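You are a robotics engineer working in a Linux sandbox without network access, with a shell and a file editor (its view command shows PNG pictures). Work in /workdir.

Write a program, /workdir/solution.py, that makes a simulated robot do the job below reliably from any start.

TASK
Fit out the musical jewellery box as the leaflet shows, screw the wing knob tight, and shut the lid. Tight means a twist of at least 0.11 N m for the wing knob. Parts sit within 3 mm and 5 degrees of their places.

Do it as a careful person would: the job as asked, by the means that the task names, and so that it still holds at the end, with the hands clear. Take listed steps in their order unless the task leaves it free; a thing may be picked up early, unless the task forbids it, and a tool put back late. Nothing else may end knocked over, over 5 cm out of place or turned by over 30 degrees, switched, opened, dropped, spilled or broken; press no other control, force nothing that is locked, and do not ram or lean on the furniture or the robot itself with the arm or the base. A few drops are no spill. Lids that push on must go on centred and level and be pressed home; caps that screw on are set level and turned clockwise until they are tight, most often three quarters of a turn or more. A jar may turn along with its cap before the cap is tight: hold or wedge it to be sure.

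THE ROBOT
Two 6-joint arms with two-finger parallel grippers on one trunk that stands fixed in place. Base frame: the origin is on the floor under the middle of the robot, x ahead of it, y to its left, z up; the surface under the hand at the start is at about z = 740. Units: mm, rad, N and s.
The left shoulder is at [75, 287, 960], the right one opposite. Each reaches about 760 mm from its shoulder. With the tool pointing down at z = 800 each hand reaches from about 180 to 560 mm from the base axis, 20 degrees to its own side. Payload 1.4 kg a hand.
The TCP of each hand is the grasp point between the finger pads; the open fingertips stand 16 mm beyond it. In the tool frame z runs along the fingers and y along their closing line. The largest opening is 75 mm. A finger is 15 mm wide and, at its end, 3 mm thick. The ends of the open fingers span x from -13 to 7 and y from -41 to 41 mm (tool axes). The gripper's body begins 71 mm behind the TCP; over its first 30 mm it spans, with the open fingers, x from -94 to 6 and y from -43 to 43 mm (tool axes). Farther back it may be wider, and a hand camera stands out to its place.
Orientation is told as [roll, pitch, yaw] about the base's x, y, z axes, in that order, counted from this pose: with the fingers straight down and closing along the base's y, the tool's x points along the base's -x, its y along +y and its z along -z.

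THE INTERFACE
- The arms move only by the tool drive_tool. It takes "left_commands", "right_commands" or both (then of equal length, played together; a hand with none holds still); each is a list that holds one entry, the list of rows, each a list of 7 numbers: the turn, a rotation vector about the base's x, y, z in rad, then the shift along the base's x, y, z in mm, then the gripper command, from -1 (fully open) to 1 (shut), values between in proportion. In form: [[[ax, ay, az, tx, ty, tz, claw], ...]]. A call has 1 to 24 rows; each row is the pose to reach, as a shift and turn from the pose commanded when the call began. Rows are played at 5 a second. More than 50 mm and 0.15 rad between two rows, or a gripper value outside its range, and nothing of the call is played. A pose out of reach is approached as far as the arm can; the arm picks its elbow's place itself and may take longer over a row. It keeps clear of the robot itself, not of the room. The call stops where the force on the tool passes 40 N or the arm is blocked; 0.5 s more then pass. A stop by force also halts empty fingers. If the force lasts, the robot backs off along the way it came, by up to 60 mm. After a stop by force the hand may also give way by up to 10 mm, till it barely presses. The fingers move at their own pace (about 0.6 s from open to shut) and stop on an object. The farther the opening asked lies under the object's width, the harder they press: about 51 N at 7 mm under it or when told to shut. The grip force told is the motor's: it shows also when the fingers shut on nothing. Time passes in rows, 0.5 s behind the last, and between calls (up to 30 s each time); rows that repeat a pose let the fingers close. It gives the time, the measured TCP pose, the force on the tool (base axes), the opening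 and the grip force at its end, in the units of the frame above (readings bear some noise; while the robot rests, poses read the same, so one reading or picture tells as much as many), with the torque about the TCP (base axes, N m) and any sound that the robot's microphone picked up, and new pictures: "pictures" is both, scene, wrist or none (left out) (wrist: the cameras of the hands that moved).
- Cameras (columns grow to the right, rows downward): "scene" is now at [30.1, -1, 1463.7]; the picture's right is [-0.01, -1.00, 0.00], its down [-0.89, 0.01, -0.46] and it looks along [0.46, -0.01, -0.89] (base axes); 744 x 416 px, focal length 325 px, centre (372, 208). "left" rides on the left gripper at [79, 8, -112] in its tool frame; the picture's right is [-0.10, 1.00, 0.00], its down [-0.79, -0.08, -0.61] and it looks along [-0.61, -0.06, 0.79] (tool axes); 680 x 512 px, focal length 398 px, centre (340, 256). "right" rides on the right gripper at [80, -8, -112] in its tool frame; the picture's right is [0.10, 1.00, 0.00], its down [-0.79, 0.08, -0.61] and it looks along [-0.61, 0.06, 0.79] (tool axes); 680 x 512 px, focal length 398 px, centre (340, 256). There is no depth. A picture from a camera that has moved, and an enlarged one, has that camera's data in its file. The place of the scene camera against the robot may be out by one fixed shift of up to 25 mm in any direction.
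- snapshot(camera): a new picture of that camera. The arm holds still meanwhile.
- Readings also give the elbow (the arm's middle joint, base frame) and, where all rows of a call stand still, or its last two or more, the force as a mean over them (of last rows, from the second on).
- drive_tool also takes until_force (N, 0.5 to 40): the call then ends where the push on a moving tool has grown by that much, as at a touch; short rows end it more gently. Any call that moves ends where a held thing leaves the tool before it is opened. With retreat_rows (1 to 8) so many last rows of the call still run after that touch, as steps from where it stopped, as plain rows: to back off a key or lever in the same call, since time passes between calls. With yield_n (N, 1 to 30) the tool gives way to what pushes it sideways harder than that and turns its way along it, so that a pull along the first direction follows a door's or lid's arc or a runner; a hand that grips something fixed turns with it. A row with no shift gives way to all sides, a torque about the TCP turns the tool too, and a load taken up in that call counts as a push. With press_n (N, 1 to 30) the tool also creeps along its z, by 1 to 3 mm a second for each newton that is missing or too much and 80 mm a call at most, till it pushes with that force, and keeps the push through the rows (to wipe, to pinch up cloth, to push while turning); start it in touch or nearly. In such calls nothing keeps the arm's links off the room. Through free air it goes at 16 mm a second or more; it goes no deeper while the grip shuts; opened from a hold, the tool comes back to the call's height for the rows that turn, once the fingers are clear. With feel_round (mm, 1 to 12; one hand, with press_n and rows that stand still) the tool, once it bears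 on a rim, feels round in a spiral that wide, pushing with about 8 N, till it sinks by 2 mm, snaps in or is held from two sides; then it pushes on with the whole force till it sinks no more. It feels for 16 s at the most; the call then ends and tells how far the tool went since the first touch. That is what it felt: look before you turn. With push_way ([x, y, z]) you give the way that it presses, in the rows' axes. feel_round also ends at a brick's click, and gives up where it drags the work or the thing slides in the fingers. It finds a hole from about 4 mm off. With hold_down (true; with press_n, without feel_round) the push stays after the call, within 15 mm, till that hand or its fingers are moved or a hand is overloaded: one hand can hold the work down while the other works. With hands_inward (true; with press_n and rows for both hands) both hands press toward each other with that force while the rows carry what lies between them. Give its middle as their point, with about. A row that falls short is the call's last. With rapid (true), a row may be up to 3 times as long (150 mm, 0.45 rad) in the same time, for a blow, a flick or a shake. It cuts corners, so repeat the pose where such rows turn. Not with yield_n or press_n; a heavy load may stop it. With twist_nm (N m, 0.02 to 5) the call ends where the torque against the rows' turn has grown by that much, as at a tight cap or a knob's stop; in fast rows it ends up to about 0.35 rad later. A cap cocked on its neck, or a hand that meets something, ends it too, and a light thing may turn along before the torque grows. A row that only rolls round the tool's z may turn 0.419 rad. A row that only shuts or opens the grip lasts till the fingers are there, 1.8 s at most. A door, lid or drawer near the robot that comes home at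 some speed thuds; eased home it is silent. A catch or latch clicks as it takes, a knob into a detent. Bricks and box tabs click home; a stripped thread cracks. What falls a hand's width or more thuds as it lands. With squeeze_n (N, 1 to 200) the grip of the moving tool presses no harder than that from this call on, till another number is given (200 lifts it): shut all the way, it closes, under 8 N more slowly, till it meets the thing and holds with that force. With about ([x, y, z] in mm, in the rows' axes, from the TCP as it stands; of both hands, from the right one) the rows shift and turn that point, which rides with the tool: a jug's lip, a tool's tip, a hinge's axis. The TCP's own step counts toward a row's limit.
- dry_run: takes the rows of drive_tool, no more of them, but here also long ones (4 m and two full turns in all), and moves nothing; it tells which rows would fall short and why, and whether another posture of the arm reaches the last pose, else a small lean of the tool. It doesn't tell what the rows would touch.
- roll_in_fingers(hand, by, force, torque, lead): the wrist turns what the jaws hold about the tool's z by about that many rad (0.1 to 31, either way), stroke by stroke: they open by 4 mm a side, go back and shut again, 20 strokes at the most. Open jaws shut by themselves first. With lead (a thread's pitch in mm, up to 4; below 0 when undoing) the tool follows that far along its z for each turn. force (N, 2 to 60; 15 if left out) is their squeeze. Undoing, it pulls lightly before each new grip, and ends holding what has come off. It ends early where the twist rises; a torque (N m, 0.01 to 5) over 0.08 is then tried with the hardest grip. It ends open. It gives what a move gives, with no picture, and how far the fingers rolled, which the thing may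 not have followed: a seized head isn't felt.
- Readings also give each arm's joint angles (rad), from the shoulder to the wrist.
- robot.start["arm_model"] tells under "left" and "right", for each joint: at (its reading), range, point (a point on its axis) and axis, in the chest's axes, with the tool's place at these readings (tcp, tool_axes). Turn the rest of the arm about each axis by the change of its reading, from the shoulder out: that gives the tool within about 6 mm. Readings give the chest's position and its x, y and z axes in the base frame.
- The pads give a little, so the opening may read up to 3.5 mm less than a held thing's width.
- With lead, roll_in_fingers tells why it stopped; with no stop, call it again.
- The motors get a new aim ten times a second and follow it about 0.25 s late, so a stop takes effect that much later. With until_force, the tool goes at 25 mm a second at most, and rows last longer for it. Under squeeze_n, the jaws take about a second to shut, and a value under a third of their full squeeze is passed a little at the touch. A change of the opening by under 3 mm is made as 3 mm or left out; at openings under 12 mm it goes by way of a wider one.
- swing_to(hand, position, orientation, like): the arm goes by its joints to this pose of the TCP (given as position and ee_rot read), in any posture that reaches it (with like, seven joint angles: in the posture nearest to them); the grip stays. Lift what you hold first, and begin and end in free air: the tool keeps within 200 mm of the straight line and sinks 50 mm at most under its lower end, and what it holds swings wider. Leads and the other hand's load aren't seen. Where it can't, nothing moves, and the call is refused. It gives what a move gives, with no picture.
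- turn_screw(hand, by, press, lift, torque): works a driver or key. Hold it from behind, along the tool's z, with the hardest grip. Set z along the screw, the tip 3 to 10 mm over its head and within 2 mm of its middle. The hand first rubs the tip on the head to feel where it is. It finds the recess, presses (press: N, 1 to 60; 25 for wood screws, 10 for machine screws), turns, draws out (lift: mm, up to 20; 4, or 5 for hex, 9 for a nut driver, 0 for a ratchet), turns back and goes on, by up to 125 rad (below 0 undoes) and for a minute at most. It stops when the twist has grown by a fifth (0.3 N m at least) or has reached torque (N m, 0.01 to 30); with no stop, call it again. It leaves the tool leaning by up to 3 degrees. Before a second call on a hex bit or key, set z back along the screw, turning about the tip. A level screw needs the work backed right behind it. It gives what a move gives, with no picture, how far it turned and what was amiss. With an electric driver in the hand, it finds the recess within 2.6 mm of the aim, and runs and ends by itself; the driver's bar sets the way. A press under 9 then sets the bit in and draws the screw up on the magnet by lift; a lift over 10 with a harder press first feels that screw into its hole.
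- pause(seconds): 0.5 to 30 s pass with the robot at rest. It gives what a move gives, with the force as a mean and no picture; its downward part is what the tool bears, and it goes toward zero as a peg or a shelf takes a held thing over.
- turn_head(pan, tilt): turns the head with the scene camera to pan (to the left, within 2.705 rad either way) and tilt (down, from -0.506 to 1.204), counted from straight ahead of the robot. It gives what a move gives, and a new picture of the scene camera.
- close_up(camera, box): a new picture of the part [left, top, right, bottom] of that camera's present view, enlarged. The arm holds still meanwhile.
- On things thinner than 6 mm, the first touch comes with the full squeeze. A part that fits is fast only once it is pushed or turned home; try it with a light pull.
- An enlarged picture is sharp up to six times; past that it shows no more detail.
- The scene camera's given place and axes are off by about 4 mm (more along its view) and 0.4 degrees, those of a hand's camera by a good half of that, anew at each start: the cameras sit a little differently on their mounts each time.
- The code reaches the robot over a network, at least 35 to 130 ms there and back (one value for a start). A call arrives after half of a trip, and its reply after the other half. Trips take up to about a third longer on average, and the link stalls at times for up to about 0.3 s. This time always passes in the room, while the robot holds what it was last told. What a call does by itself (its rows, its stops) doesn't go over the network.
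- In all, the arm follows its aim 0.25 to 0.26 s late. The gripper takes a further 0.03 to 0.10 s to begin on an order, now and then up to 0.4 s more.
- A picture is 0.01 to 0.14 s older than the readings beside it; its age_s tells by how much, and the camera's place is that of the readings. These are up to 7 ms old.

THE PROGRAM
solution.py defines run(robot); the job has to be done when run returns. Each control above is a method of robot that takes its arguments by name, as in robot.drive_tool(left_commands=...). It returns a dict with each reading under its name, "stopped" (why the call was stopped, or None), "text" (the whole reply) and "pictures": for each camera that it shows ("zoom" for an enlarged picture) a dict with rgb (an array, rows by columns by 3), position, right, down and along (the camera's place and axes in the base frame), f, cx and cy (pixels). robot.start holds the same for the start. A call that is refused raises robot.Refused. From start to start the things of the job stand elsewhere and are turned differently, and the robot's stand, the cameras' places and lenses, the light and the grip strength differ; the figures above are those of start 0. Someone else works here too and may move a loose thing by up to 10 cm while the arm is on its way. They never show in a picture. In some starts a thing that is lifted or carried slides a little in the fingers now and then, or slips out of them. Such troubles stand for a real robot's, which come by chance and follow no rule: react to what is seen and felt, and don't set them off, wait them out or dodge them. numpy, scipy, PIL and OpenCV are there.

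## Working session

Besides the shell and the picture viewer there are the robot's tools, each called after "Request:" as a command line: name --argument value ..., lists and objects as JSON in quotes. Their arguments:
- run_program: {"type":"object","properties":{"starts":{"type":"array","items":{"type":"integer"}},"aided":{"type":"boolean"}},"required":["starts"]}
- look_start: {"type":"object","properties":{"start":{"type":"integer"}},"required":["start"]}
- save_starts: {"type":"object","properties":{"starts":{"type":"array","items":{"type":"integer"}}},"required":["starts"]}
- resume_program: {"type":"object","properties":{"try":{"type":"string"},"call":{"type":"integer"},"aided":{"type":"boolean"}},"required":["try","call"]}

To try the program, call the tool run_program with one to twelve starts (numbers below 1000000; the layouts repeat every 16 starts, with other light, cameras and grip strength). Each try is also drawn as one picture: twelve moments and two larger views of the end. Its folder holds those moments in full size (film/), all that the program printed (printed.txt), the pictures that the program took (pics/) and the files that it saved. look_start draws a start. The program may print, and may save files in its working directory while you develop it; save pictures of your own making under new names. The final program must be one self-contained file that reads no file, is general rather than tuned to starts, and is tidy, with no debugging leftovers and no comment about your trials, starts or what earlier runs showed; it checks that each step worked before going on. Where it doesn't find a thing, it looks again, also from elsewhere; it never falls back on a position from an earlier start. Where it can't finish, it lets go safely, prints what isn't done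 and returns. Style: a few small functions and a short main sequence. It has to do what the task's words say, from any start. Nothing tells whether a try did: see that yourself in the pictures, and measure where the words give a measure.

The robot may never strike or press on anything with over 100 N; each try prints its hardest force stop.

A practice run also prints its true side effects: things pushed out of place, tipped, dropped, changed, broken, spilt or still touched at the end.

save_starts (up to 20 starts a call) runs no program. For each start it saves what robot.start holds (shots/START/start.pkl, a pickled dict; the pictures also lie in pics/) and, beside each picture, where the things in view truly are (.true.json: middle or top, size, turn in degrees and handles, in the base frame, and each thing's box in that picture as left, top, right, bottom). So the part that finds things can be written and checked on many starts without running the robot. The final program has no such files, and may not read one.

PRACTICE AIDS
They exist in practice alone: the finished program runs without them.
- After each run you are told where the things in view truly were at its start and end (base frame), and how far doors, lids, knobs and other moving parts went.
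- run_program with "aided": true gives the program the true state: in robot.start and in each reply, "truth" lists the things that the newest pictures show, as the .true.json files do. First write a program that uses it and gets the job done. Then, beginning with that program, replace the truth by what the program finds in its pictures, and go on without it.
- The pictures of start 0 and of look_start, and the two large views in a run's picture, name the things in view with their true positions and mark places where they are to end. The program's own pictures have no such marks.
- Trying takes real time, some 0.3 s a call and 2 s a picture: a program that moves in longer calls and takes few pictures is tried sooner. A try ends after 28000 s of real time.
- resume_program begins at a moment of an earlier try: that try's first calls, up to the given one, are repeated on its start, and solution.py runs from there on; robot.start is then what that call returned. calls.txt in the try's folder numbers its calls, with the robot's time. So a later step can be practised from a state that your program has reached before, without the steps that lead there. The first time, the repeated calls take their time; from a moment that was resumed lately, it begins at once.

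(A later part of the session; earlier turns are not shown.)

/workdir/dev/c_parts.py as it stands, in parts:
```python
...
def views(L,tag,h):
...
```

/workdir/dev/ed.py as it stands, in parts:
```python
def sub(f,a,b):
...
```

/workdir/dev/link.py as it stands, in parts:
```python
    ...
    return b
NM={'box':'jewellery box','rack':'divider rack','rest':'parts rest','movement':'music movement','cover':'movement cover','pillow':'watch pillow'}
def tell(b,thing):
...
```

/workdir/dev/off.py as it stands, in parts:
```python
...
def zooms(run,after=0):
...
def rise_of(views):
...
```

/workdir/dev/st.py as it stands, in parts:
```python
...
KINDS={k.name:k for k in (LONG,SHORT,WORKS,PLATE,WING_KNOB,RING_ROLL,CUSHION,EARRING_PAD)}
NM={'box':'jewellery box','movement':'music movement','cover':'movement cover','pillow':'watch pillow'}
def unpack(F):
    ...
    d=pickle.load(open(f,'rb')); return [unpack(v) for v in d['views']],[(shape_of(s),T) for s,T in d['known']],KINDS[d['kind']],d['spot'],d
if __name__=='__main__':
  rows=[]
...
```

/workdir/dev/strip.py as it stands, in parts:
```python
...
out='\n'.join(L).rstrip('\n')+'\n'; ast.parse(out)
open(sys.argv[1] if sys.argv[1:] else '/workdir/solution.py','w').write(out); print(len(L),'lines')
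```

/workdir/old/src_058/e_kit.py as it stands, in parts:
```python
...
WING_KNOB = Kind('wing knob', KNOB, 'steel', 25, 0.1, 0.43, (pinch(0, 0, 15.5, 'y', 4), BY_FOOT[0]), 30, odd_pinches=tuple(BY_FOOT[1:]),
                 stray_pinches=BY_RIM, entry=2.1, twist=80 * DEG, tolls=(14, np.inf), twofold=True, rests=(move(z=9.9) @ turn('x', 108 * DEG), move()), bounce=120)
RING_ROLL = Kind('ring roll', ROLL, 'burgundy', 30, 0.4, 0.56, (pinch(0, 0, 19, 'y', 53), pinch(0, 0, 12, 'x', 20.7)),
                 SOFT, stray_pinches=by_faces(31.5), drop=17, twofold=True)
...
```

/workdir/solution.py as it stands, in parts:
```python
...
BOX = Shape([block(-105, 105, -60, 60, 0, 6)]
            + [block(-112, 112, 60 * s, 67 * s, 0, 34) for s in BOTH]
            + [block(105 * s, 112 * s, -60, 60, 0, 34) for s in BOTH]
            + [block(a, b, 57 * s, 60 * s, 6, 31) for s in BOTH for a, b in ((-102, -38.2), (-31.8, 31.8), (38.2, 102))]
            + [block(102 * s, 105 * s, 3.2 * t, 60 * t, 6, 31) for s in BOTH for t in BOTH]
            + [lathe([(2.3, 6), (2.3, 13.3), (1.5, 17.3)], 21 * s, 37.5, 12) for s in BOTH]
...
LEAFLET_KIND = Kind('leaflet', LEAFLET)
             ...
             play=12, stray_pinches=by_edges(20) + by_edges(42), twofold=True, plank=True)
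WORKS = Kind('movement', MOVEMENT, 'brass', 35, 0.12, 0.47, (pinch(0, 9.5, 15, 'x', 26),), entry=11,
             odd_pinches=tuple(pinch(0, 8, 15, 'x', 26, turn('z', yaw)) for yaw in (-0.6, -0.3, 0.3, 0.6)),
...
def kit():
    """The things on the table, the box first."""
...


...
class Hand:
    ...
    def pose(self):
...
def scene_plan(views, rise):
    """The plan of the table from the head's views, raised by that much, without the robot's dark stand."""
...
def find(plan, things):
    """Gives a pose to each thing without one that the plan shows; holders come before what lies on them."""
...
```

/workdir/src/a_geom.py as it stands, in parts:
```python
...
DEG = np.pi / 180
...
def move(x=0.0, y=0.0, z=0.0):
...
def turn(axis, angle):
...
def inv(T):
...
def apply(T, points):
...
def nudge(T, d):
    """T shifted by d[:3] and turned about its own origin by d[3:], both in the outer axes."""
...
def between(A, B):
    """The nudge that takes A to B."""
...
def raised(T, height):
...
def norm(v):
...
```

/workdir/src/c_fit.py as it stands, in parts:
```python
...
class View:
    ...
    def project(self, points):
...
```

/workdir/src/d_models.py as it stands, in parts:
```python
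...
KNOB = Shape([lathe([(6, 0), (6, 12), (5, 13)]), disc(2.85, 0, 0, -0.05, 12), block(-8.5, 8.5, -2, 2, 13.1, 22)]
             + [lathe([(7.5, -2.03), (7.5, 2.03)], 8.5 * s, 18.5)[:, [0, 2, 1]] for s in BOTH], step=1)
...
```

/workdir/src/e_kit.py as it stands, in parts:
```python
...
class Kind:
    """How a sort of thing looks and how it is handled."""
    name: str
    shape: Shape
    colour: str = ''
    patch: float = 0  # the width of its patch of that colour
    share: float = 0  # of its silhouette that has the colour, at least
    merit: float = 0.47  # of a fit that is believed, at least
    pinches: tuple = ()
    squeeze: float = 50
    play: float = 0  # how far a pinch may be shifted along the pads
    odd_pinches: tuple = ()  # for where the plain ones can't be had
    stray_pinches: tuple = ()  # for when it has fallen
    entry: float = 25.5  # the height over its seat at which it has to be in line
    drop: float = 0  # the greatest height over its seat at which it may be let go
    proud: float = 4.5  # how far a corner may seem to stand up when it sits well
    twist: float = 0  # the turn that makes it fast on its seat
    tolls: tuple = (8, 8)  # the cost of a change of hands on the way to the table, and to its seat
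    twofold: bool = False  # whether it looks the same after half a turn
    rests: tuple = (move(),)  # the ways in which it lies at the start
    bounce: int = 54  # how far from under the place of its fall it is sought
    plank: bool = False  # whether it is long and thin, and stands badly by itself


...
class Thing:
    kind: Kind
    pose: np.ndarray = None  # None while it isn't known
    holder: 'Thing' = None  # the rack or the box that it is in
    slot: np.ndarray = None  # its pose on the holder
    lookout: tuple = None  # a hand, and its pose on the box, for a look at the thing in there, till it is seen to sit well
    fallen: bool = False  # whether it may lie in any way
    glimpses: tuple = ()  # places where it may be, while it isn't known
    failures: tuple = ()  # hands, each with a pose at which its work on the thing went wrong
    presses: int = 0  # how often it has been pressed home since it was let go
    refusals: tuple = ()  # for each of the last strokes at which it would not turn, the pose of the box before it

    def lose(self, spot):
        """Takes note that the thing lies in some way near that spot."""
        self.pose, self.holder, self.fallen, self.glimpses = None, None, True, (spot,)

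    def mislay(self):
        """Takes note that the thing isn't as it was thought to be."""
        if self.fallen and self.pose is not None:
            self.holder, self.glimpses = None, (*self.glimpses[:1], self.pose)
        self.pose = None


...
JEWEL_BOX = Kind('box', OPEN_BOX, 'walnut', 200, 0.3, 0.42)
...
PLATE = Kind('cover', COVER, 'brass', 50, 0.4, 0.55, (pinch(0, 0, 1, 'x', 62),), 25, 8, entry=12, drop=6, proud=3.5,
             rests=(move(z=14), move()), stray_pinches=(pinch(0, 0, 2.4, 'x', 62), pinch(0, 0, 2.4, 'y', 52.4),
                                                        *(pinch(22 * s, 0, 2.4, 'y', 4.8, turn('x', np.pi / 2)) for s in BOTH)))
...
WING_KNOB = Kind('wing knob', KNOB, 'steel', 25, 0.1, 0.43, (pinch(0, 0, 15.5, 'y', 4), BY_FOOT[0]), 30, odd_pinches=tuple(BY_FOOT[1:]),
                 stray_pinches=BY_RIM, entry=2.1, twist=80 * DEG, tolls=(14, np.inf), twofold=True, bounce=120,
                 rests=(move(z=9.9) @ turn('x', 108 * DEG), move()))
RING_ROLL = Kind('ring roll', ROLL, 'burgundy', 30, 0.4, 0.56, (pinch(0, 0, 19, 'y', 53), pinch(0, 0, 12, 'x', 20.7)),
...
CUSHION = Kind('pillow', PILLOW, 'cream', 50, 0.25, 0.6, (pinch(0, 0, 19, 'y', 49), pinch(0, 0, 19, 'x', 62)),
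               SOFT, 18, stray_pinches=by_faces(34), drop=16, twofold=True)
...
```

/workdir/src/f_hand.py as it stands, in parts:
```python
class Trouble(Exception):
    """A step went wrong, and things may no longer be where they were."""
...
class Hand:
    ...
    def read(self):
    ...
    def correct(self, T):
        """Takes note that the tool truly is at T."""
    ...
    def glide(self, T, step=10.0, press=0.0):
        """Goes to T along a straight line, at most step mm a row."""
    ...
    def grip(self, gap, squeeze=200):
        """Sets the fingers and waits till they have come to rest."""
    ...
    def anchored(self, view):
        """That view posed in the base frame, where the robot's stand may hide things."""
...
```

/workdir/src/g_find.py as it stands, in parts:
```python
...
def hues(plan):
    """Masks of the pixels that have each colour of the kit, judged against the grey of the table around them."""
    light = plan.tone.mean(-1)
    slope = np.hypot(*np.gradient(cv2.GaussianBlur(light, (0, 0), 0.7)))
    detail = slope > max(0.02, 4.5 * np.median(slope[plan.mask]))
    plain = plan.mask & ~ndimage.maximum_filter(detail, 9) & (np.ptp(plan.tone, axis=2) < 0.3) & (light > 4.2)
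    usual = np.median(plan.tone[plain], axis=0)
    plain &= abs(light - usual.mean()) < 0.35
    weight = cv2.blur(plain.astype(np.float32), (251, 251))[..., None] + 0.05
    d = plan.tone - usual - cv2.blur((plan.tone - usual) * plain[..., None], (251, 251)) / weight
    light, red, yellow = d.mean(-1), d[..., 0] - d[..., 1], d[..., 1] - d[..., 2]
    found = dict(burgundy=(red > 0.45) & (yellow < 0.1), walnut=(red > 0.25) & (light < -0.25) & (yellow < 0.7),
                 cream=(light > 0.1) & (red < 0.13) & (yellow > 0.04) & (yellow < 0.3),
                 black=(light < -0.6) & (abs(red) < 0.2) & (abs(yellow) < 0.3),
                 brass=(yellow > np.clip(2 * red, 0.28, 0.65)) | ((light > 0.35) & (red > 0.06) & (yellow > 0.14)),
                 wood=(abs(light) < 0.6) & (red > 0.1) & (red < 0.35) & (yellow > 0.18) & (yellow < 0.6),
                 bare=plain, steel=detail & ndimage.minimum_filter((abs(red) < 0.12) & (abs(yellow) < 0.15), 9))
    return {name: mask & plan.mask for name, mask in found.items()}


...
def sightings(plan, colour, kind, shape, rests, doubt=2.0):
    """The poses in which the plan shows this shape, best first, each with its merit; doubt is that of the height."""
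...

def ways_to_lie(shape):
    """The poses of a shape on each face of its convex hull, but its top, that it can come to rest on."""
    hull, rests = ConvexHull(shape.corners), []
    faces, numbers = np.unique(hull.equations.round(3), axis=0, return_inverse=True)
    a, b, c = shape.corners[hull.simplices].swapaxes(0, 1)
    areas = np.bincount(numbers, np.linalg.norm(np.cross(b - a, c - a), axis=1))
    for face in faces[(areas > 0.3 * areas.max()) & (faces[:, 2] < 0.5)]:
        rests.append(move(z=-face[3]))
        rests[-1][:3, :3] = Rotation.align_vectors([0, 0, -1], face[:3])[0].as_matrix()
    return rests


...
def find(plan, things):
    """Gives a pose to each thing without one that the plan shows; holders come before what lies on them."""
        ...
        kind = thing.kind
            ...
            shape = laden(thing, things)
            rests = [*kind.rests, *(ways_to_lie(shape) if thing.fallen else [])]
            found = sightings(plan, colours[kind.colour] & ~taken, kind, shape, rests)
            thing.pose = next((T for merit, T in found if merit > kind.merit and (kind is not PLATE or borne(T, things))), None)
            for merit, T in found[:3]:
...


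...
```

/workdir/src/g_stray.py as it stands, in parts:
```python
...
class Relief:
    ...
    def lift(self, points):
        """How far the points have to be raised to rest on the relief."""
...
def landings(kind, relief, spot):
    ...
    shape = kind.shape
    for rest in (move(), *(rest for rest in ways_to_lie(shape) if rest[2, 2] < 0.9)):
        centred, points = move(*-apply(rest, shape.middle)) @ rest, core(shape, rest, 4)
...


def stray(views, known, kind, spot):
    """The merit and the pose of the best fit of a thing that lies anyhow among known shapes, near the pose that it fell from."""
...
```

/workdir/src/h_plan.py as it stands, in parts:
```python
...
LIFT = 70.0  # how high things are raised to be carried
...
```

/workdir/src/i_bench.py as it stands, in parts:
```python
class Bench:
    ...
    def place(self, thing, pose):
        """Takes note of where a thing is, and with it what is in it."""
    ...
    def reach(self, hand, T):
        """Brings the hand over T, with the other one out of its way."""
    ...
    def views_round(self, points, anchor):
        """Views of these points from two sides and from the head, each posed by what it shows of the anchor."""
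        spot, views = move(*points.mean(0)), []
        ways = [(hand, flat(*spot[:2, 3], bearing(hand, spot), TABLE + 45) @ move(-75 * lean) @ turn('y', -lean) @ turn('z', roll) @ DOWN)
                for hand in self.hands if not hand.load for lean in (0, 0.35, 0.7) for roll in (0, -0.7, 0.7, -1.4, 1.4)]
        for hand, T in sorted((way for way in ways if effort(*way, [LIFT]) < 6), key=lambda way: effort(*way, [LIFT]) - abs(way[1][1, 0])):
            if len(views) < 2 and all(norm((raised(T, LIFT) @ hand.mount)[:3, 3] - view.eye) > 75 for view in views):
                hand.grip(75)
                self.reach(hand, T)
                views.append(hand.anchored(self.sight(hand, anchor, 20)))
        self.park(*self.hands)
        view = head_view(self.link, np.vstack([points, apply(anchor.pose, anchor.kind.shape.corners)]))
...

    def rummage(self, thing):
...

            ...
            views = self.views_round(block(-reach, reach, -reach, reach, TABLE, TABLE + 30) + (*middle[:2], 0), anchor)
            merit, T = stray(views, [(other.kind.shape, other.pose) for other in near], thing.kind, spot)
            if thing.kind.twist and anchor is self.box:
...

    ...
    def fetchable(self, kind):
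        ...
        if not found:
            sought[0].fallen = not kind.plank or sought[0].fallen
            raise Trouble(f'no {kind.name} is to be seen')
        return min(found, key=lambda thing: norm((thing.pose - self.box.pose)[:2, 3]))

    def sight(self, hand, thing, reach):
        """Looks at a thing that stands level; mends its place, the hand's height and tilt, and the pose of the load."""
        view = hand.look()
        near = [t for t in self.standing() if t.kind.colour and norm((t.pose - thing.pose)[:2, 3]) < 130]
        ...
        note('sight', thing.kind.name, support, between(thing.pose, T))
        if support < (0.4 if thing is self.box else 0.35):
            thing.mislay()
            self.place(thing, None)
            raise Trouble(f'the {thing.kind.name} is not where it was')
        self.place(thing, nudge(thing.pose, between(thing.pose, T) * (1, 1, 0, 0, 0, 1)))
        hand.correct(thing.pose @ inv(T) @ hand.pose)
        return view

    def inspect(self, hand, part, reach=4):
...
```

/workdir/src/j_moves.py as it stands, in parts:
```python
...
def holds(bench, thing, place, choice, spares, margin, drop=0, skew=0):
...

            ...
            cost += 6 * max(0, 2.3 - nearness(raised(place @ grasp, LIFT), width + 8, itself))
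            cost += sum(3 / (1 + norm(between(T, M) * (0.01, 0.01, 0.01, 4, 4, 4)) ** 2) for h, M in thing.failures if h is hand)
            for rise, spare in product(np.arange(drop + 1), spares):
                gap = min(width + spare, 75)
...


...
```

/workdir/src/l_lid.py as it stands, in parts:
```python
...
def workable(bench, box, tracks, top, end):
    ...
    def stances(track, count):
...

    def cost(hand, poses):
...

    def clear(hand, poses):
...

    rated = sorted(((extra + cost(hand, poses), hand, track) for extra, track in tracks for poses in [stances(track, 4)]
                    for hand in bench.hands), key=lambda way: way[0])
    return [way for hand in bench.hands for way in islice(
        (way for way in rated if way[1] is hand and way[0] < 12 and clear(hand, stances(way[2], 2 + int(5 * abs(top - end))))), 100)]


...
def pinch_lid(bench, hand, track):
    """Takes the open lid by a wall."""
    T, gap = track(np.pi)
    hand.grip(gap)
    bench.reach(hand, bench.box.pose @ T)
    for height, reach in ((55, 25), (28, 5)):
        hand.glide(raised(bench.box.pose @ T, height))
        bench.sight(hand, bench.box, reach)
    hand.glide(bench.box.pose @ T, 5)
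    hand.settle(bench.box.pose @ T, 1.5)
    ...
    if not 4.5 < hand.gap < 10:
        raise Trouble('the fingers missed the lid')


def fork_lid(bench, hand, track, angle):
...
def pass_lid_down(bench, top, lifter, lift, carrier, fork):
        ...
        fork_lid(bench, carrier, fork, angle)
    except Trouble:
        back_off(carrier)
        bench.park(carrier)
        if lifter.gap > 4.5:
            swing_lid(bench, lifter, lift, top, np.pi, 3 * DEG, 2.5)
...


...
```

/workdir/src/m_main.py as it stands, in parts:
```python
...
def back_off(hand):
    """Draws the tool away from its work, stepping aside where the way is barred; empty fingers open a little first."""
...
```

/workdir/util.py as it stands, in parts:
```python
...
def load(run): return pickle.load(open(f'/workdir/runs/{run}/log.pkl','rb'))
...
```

View /tmp/m.png

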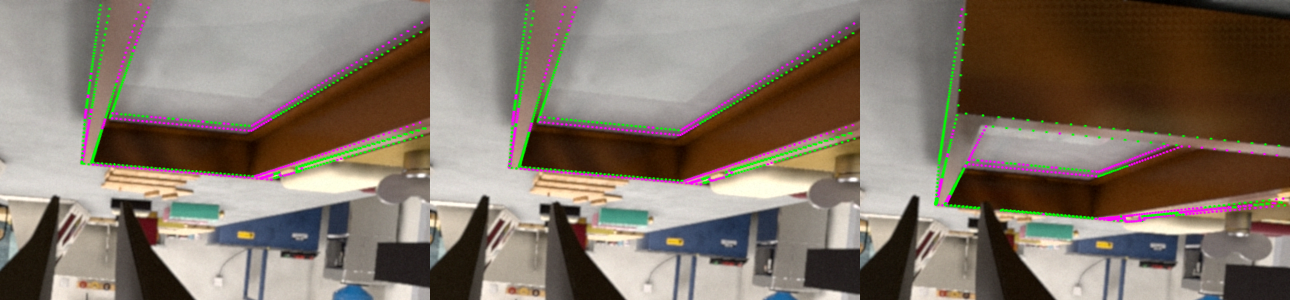

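```bash
cd /workdir; ls shots | tr '\n' ' '; ls shots/0/pics; python3 -c "
import json;d=json.load(open('/workdir/shots/0/pics/000_scene.true.json'));print(type(d), str(d)[:400])"; cat dev/kp.py; python3 - <<'E'
exec(open('/workdir/dev/ed.py').read())
# --- a look that may come to nothing
sub('i_bench.py','''    def sight(self, hand, thing, reach):
        """Looks at a thing that stands level; mends its place, the hand's height and tilt, and the pose of the load."""
''','''    def glance(self, hand, thing, reach, least):
        """Looks at a thing that stands level; mends its place, the hand's height and tilt, and the pose of the load.

        Gives the view, or None if the fit has less than the least support."""
''')
sub('i_bench.py','''        if support < (0.4 if thing is self.box else 0.35):
            thing.mislay()
            self.place(thing, None)
            raise Trouble(f'the {thing.kind.name} is not where it was')
        self.place(thing, nudge(thing.pose, between(thing.pose, T) * (1, 1, 0, 0, 0, 1)))
        hand.correct(thing.pose @ inv(T) @ hand.pose)
        return view
''','''        if support < least:
            return None
        self.place(thing, nudge(thing.pose, between(thing.pose, T) * (1, 1, 0, 0, 0, 1)))
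        hand.correct(thing.pose @ inv(T) @ hand.pose)
        return view

    def sight(self, hand, thing, reach, least=None):
        """The same for a thing that has to be there."""
        view = self.glance(hand, thing, reach, least or (0.4 if thing is self.box else 0.35))
        if view is None:
            thing.mislay()
            self.place(thing, None)
            raise Trouble(f'the {thing.kind.name} is not where it was')
        return view
''')
sub('i_bench.py','''        spot, views = move(*points.mean(0)), []
''','''        spot, eyes, views = move(*points.mean(0)), [], []
''')
sub('i_bench.py','''            if len(views) < 2 and all(norm((raised(T, LIFT) @ hand.mount)[:3, 3] - view.eye) > 75 for view in views):
                hand.grip(75)
                self.reach(hand, T)
                views.append(hand.anchored(self.sight(hand, anchor, 20)))
''','''            eye = (raised(T, LIFT) @ hand.mount)[:3, 3]
            if len(views) < 2 and all(norm(eye - other) > 75 for other in eyes):
                eyes.append(eye)
                hand.grip(75)
                self.reach(hand, T)
                if view := self.glance(hand, anchor, 20, 0.4):
                    views.append(hand.anchored(view))
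''')
sub('i_bench.py','''            merit, T = stray(views,''','''            if not views:
                return
            merit, T = stray(views,''')
# --- the lid
sub('l_lid.py','''        bench.sight(hand, bench.box, reach)
    hand.glide(bench.box.pose @ T, 5)''','''        bench.sight(hand, bench.box, reach, 0.3)  # the camera may see it nearly edge on
    hand.glide(bench.box.pose @ T, 5)''')
sub('e_kit.py','''    def mislay(self):''','''    def misgiving(self, hand, T):
        """The extra cost of work on the thing by that hand at T, for being like work that has failed."""
        return sum(3 / (1 + norm(between(T, M) * (0.01, 0.01, 0.01, 4, 4, 4)) ** 2) for other, M in self.failures if other is hand)

    def mislay(self):''')
sub('j_moves.py','''            cost += sum(3 / (1 + norm(between(T, M) * (0.01, 0.01, 0.01, 4, 4, 4)) ** 2) for h, M in thing.failures if h is hand)
''','''            cost += thing.misgiving(hand, T)
''')
sub('l_lid.py','''    rated = sorted(((extra + cost(hand, poses), hand, track) for extra, track in tracks for poses in [stances(track, 4)]
                    for hand in bench.hands), key=lambda way: way[0])
    return [way for hand in bench.hands for way in islice(
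        (way for way in rated if way[1] is hand and way[0] < 12 and clear(hand, stances(way[2], 2 + int(5 * abs(top - end))))), 100)]
''','''    rated = ((extra + cost(hand, poses), hand, track) for extra, track in tracks for poses in [stances(track, 4)] for hand in bench.hands)
    rated = sorted(((total + bench.box.misgiving(hand, track(np.pi)[0]), hand, track) for total, hand, track in rated if total < 12),
                   key=lambda way: way[0])
    return [way for hand in bench.hands for way in islice(
        (way for way in rated if way[1] is hand and clear(hand, stances(way[2], 2 + int(5 * abs(top - end))))), 100)]
''')
sub('l_lid.py','''    T, gap = track(np.pi)
    hand.grip(gap)
''','''    T, gap = track(np.pi)
    bench.box.failures += ((hand, T),)  # till the lid is held
    hand.grip(gap)
''')
sub('l_lid.py','''        raise Trouble('the fingers missed the lid')
''','''        raise Trouble('the fingers missed the lid')
    bench.box.failures = bench.box.failures[:-1]
''')
sub('l_lid.py','''    except Trouble:
        back_off(carrier)
''','''    except Trouble:
        bench.box.failures += (lifter, lift(np.pi)[0]), (carrier, fork(np.pi)[0])
        back_off(carrier)
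''')
# --- odd ways to lie, glare, and things that are sought by shape
sub('e_kit.py','''    bounce: int = 54''','''    tumbles: tuple = ()  # narrow ways to lie, which it takes only after a fall
    bounce: int = 54''')
sub('e_kit.py',"""                 rests=(move(z=9.9) @ turn('x', 108 * DEG), move()))""","""                 rests=(move(z=9.9) @ turn('x', 108 * DEG), move()),
                 tumbles=(move(z=26) @ turn('x', np.pi), move(z=5.1) @ turn('y', 59 * DEG)))""")
sub('e_kit.py','''    glimpses: tuple = ()  # places''','''    faded: bool = False  # whether it is sought in any colour, as it was not found in its own
    glimpses: tuple = ()  # places''')
sub('g_find.py','''def ways_to_lie(shape):
    """The poses of a shape on each face of its convex hull, but its top, that it can come to rest on."""
    hull, rests = ConvexHull(shape.corners), []
''','''def ways_to_lie(kind):
    """The poses in which a thing may lie after a fall: its tumbles, and on each broad face of its convex hull but the top."""
    shape, hull, rests = kind.shape, ConvexHull(kind.shape.corners), list(kind.tumbles)
''')
sub('g_find.py','''ways_to_lie(shape) if thing.fallen else [])]
            found = sightings(plan, colours[kind.colour] & ~taken, kind, shape, rests)
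''','''ways_to_lie(kind) if thing.fallen else [])]
            found = sightings(plan, colours['any' if thing.faded else kind.colour] & ~taken, kind, shape, rests)
''')
sub('g_stray.py','ways_to_lie(shape) if rest','ways_to_lie(kind) if rest')
sub('g_find.py','''    found = dict(burgundy''','''    glare = (plan.rgb[..., 0] > 243) & (yellow > 0.1)
    found = dict(burgundy''')
sub('g_find.py','''(red > 0.06) & (yellow > 0.14)),''','''(red > 0.06) & (yellow > 0.14)) | glare,''')
sub('g_find.py','''(yellow > 0.18) & (yellow < 0.6),
''','''(yellow > 0.18) & (yellow < 0.6) | glare,
                 any=detail | (abs(light) > 0.2) | (abs(red) > 0.08) | (abs(yellow) > 0.1),
''')
E
cat > /tmp/a.py <<'E'
exec(open('/workdir/dev/off.py').read())
for T in WING_KNOB.tumbles: print(apply(T,KNOB.corners)[:,2].min(), np.sort(apply(T,KNOB.corners)[:,2])[:8])
E
python3 /tmp/a.py
```

```text
0 1 10 11 12 13 14 15 2 3 4 5 6 7 8 9 000_left.json
000_left.png
000_left.true.json
000_right.json
000_right.png
000_right.true.json
000_scene.json
000_scene.png
000_scene.true.json
<class 'dict'> {'time_s': 0.0, 'things': [{'name': 'jewellery box', 'centre': [440.0, -55.0, 757.0], 'size': [224.0, 134.0, 34.0], 'yaw': -90.0, 'tilt': 0, 'foot_top_z': [740.0, 774.0], 'box': [340, 167, 433, 221]}, {'name': 'long divider', 'centre': [332.0, 202.0, 761.0], 'size': [209.0, 5.0, 26.0], 'yaw': 15.0, 'tilt': 0, 'foot_top_z': [748.0, 774.0], 'box': [279, 246, 288, 276]}, {'name': 'short divider', 'ce
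"""offline: can a knob that lies in the box be taken? python3 dev/kp.py seed count"""
exec(open('/workdir/dev/fake.py').read())
def note(*a): pass
rng=np.random.default_rng(int(sys.argv[1])); bad=0
for n in range(int(sys.argv[2])):
    s=int(rng.integers(16)); b=fake(s); B=b.box.pose
    for kind,seat in SEATS[:5]:
        t=next(t for t in b.things if t.kind is kind and t.holder is not b.box); t.holder,t.slot,t.pose=b.box,seat,B@seat
    k=b.things[-1]; others=[(t.kind.shape,t.pose) for t in b.standing(k) if t is b.box or t.holder is b.box]
    relief=Relief(others+[(GLASS,B)],B,260)
    while True:
        x,y=rng.uniform(-100,100),rng.uniform(-55,190 if rng.random()<.4 else 55)
        T=B@flat(x,y,rng.uniform(0,7),0)@move(0,12.3)@WING_KNOB.rests[0]; lift=relief.lift(apply(T,KNOB.corners))
        if lift<7 or abs(x)<20 and 15<y<45: break
    if lift<7 and rng.random()<.6:
        d=move(*[(1,0),(-1,0),(0,1),(0,-1)][rng.integers(4)]); d=B@d@inv(B)
        while relief.lift(apply(d@d@T,KNOB.corners))<7: T=d@T
        x,y=apply(inv(B)@T,KNOB.middle)[:2]
    k.pose=raised(T,lift); k.holder,k.slot,k.fallen=b.box,inv(B)@k.pose,True
    t0=time.time()
    if len(sys.argv)>3 and n not in map(int,sys.argv[3:]): continue
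    try:
        pick,meet,put=way_for(b,k,STUD); o='%s w%g gap%g tilt%d skew%d %s'%(pick.hand.side[0],pick.width,pick.gap,tilt(pick.place@pick.grasp)/DEG,between(pick.askew,pick.grasp)[3:].__abs__().max()/DEG,'put' if put else 'aside')
    except AttributeError:
        R=[]
        def rub(bench,thing,points): R.append(touching(bench,thing,points,0)); return R[-1] is not None
        stir(b,k); o='FAIL stir %d %s'%(len(R),R[-1] is not None); bad+=1
    print('L%d (%d,%d) foot %d z%d'%(s,x,y,np.arctan2(*(-k.slot[1::-1,2]))/DEG,lift),o,'%.0fs'%(time.time()-t0),flush=True)
print('bad',bad)
0.0 [0.   0.   0.   0.   0.26 0.26 0.26 0.26]
-0.15657538380488756 [-0.16 -0.16 -0.04  0.07  0.07  0.13  0.13  0.13]
```

```bash
cd /workdir; python3 - <<'E'
exec(open('/workdir/dev/ed.py').read())
sub('i_bench.py','''            sought[0].fallen = not kind.plank or sought[0].fallen
''','''            thing = sought[0]
            thing.fallen, (thing.holder or thing).faded = thing.fallen or not kind.plank, True
''')
E
cat > dev/fs.py <<'E'
"""offline finder over first surveys: fs.py part nparts gain"""
exec(open('/workdir/dev/off.py').read())
import time,os
cv2.setNumThreads(1)
NM={'box':'jewellery box','rack':'divider rack','rest':'parts rest','movement':'music movement','cover':'movement cover','pillow':'watch pillow'}
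def truths(s):
    out=[]
    for f in glob.glob(f'/workdir/shots/{s%16}/pics/*.true.json'): out+=json.load(open(f))['things']
    return out
def allruns():
    runs={}
    for d in sorted(glob.glob('/workdir/runs/0[3-9]*_start*')):
        z=sorted(glob.glob(d+'/pics/00?_zoom.png'))
        if len(z)>=4 and os.path.exists(d+'/solution.py') and 'BLOB=' not in open(d+'/solution.py').read().replace(' ',''): runs[int(d.split('start')[1])]=d.split('/')[-1]
    return sorted(runs.items())
if __name__=='__main__':
  part,n,gain=int(sys.argv[1]),int(sys.argv[2]),float(sys.argv[3])
  for s,run in allruns()[part::n]:
    t0=time.time(); v=zooms(run)
    if gain!=1:
        for x in v: x.rgb=np.clip(x.rgb*gain,0,253).astype(np.uint8)
    try: r=rise_of(v)
    except IndexError: print(s,'NO BOX'); continue
    plan=scene_plan(v,r); th=kit(); find(plan,th); tr=truths(s); miss=[];false=[]
    for t in th:
        nm=NM.get(t.kind.name,t.kind.name)
        if t.kind is LEAFLET_KIND or t.kind.plank: continue
        c=[x for x in tr if x['name']==nm]
        if t.pose is None: miss.append(t.kind.name)
        elif not any(norm(apply(t.pose,t.kind.shape.middle)[:2]-x['centre'][:2])<35 for x in c): false.append((t.kind.name,t.pose[:2,3].round().tolist(),len(c)))
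    print(s,s%16,'table',int(np.median(plan.rgb[plan.mask])),'miss',miss,'false',false,'%.0fs'%(time.time()-t0),flush=True)
E
export OMP_NUM_THREADS=1 OPENBLAS_NUM_THREADS=1; (timeout 560 python3 dev/fs.py 0 2 1 > /tmp/f0.txt 2>&1 &  timeout 560 python3 dev/fs.py 1 2 1 > /tmp/f1.txt 2>&1; wait); cat /tmp/f0.txt /tmp/f1.txt | wc -l; cat /tmp/f0.txt /tmp/f1.txt | grep -v "miss \[\] false \[\]" | sort -k2n; cat /tmp/f0.txt /tmp/f1.txt | awk '{print $4}' | sort -n | tr '\n' ' '
```

```text
27
144 0 table 124 miss [] false [('box', [448.0, -61.0], 3), ('wing knob', [513.0, 230.0], 0)] 13s
160 0 table 124 miss [] false [('box', [433.0, -51.0], 3), ('wing knob', [497.0, 240.0], 0)] 13s
176 0 table 146 miss [] false [('box', [459.0, -41.0], 3), ('wing knob', [522.0, 250.0], 0)] 13s
64 0 table 119 miss [] false [('box', [446.0, -38.0], 3), ('wing knob', [509.0, 254.0], 0)] 13s
1 1 table 180 miss [] false [('box', [388.0, -146.0], 3)] 15s
132 4 table 140 miss [] false [('box', [532.0, 50.0], 3)] 14s
148 4 table 133 miss [] false [('box', [530.0, 73.0], 3)] 15s
164 4 table 124 miss [] false [('box', [524.0, 54.0], 3)] 14s
180 4 table 162 miss [] false [('box', [533.0, 60.0], 3)] 17s
20 4 table 99 miss [] false [('box', [536.0, 57.0], 3)] 15s
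36 4 table 111 miss [] false [('box', [540.0, 54.0], 3)] 16s
4 4 table 146 miss [] false [('box', [514.0, 61.0], 3)] 15s
52 4 table 138 miss [] false [('box', [503.0, 50.0], 3)] 15s
119 7 table 136 miss [] false [('box', [427.0, -9.0], 3), ('rack', [467.0, 226.0], 0)] 13s
7 7 table 143 miss [] false [('box', [435.0, -15.0], 3), ('rack', [474.0, 221.0], 0)] 14s
168 8 table 140 miss ['wing knob'] false [('box', [278.0, -61.0], 3)] 13s
137 9 table 159 miss [] false [('box', [413.0, -148.0], 3)] 13s
9 9 table 150 miss [] false [('box', [417.0, -124.0], 3)] 13s
11 11 table 138 miss [] false [('box', [507.0, -36.0], 3), ('rack', [563.0, 219.0], 0), ('ring roll', [600.0, -252.0], 6)] 13s
108 12 table 140 miss [] false [('box', [479.0, -135.0], 3)] 14s
156 12 table 122 miss ['wing knob'] false [('box', [468.0, -146.0], 3)] 14s
172 12 table 149 miss [] false [('box', [473.0, -155.0], 3)] 15s
13 13 table 131 miss [] false [('box', [305.0, -150.0], 3)] 15s
111 15 table 128 miss [] false [('box', [506.0, -84.0], 3), ('rack', [474.0, 127.0], 0), ('rest', [515.0, 258.0], 0)] 13s
31 15 table 139 miss ['cover'] false [('box', [510.0, -94.0], 3), ('rack', [478.0, 117.0], 0), ('rest', [520.0, 247.0], 0)] 15s
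47 15 table 99 miss [] false [('box', [521.0, -70.0], 3), ('rack', [488.0, 141.0], 0), ('rest', [529.0, 271.0], 0)] 12s
63 15 table 127 miss [] false [('box', [506.0, -71.0], 3), ('rack', [472.0, 140.0], 0), ('rest', [514.0, 271.0], 0)] 14s
99 99 111 119 122 124 124 124 127 128 131 133 136 138 138 139 140 140 140 143 146 146 149 150 159 162 180 
```

```bash
cd /workdir; python3 - <<'E'
s=open('dev/fs.py').read()
s=s.replace("z=sorted(glob.glob(d+'/pics/00?_zoom.png'))","z=sorted(glob.glob(d+'/pics/0[01]?_zoom.png'))")
s=s.replace("if t.kind is LEAFLET_KIND or t.kind.plank: continue","if t.kind in(LEAFLET_KIND,JEWEL_BOX) or t.kind.plank: continue")
s=s.replace("elif not any(","elif c and not any(")
open('dev/fs.py','w').write(s)
E
export OMP_NUM_THREADS=1 OPENBLAS_NUM_THREADS=1; (timeout 570 python3 dev/fs.py 0 2 1 > /tmp/f0.txt 2>&1 &  timeout 570 python3 dev/fs.py 1 2 1 > /tmp/f1.txt 2>&1; wait); cat /tmp/f0.txt /tmp/f1.txt | wc -l; cat /tmp/f0.txt /tmp/f1.txt | grep -v "miss \[\] false \[\]" | sort -k2n; cat /tmp/f0.txt /tmp/f1.txt | awk '{print $4}' | sort -n | tr '\n' ' '
```

```text
73
136 8 table 162 miss ['wing knob'] false [] 17s
72 8 table 158 miss ['wing knob'] false [] 19s
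8 8 table 129 miss ['wing knob'] false [] 18s
88 8 table 145 miss ['wing knob'] false [] 19s
154 10 table 134 miss ['cover'] false [] 18s
11 11 table 138 miss [] false [('ring roll', [600.0, -252.0], 6)] 14s
139 11 table 109 miss [] false [('ring roll', [584.0, -262.0], 6)] 12s
27 11 table 129 miss ['cover'] false [('ring roll', [596.0, -265.0], 6)] 14s
43 11 table 99 miss [] false [('ring roll', [614.0, -261.0], 6)] 14s
59 11 table 159 miss [] false [('ring roll', [585.0, -250.0], 6)] 16s
156 12 table 122 miss ['wing knob'] false [] 14s
77 13 table 153 miss ['pillow'] false [] 18s
31 15 table 139 miss ['cover'] false [] 16s
54 90 99 99 99 99 99 100 100 101 102 107 108 109 111 112 112 115 115 115 117 119 119 119 121 122 122 124 124 124 124 124 124 126 126 127 128 129 129 129 129 131 133 134 134 134 134 135 136 138 138 139 140 140 141 143 145 145 146 147 148 150 150 153 155 158 159 159 159 162 166 167 180 
```

```bash
cd /workdir; cat > /tmp/a.py <<'E'
__name__='x'
exec(open('/workdir/dev/fs.py').read())
R=dict(allruns()); ims=[]
for s,kind,nm in ((154,PLATE,'movement cover'),(27,PLATE,'movement cover'),(31,PLATE,'movement cover'),(77,CUSHION,'watch pillow')):
    v=zooms(R[s]); plan=scene_plan(v,rise_of(v)); c=hues(plan)
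    tr={tuple(x['centre']) for x in truths(s) if x['name']==nm}; print(s,R[s],tr)
    for col in (kind.colour,'any'): print(' ',col,[(round(m,2),T[:3,3].round().tolist()) for m,T in sightings(plan,c[col],kind,kind.shape,kind.rests)[:4]])
    p=sorted(tr)[0]; x,y=plan.project(np.array(p)).astype(int); sl=np.s_[max(0,y-90):max(0,y-90)+180,max(0,x-80):max(0,x-80)+160]
    ims.append(np.vstack([plan.rgb[sl],np.dstack([c['brass'][sl],c['wood'][sl],c['cream'][sl]]).astype(np.uint8)*255]))
cv2.imwrite('/tmp/m.png',cv2.resize(np.hstack(ims),None,fx=2,fy=2)[...,::-1])
E
python3 /tmp/a.py
```

```text
Traceback (most recent call last):
  File "/tmp/a.py", line 2, in <module>
    exec(open('/workdir/dev/fs.py').read())
    ~~~~^^^^^^^^^^^^^^^^^^^^^^^^^^^^^^^^^^^
  File "<string>", line 2, in <module>
  File "<string>", line 5, in <module>
  File "<string>", line 558, in <module>
AttributeError: 'NoneType' object has no attribute '__dict__'. Did you mean: '__dir__'?
```

View /tmp/m.png

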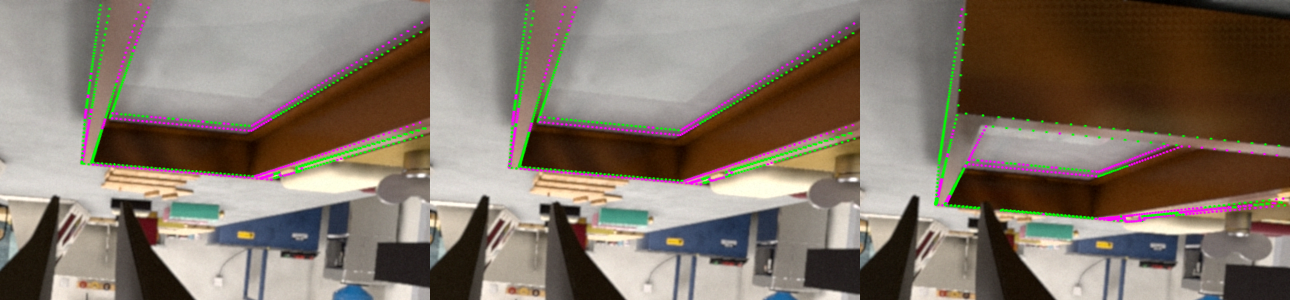

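```bash
cd /workdir; sed -i "s/^if __name__=='__main__':/if len(sys.argv)>3:/" dev/fs.py; sed -i "/^__name__/d" /tmp/a.py; python3 /tmp/a.py
```

```text
154 056_start154 {(409.0, 320.0, 756.0)}
  brass [(0.42, [808.0, 407.0, 754.0]), (0.41, [823.0, 415.0, 740.0]), (0.31, [739.0, 137.0, 754.0]), (0.31, [752.0, 138.0, 740.0])]
  any [(0.39, [860.0, 465.0, 740.0]), (0.38, [859.0, 462.0, 740.0]), (0.38, [860.0, 463.0, 740.0]), (0.38, [860.0, 462.0, 740.0])]
27 039_start27 {(528.0, 367.0, 756.0)}
  brass []
  any [(0.32, [559.0, 20.0, 740.0]), (0.32, [559.0, 20.0, 740.0]), (0.32, [559.0, 20.0, 740.0]), (0.31, [564.0, 19.0, 740.0])]
31 039_start31 {(498.0, 258.0, 756.0)}
  brass []
  any [(0.36, [562.0, -16.0, 740.0]), (0.36, [562.0, -16.0, 740.0]), (0.36, [562.0, -16.0, 740.0]), (0.36, [552.0, -16.0, 754.0])]
77 046_start77 {(441.0, -466.0, 757.0), (201.0, -346.0, 757.0)}
  cream [(0.8, [445.0, -481.0, 739.0]), (0.59, [204.0, -359.0, 739.0]), (0.45, [414.0, 501.0, 740.0])]
  any [(0.53, [823.0, 335.0, 740.0]), (0.53, [823.0, 335.0, 740.0]), (0.53, [823.0, 335.0, 740.0]), (0.53, [823.0, 335.0, 740.0])]
```

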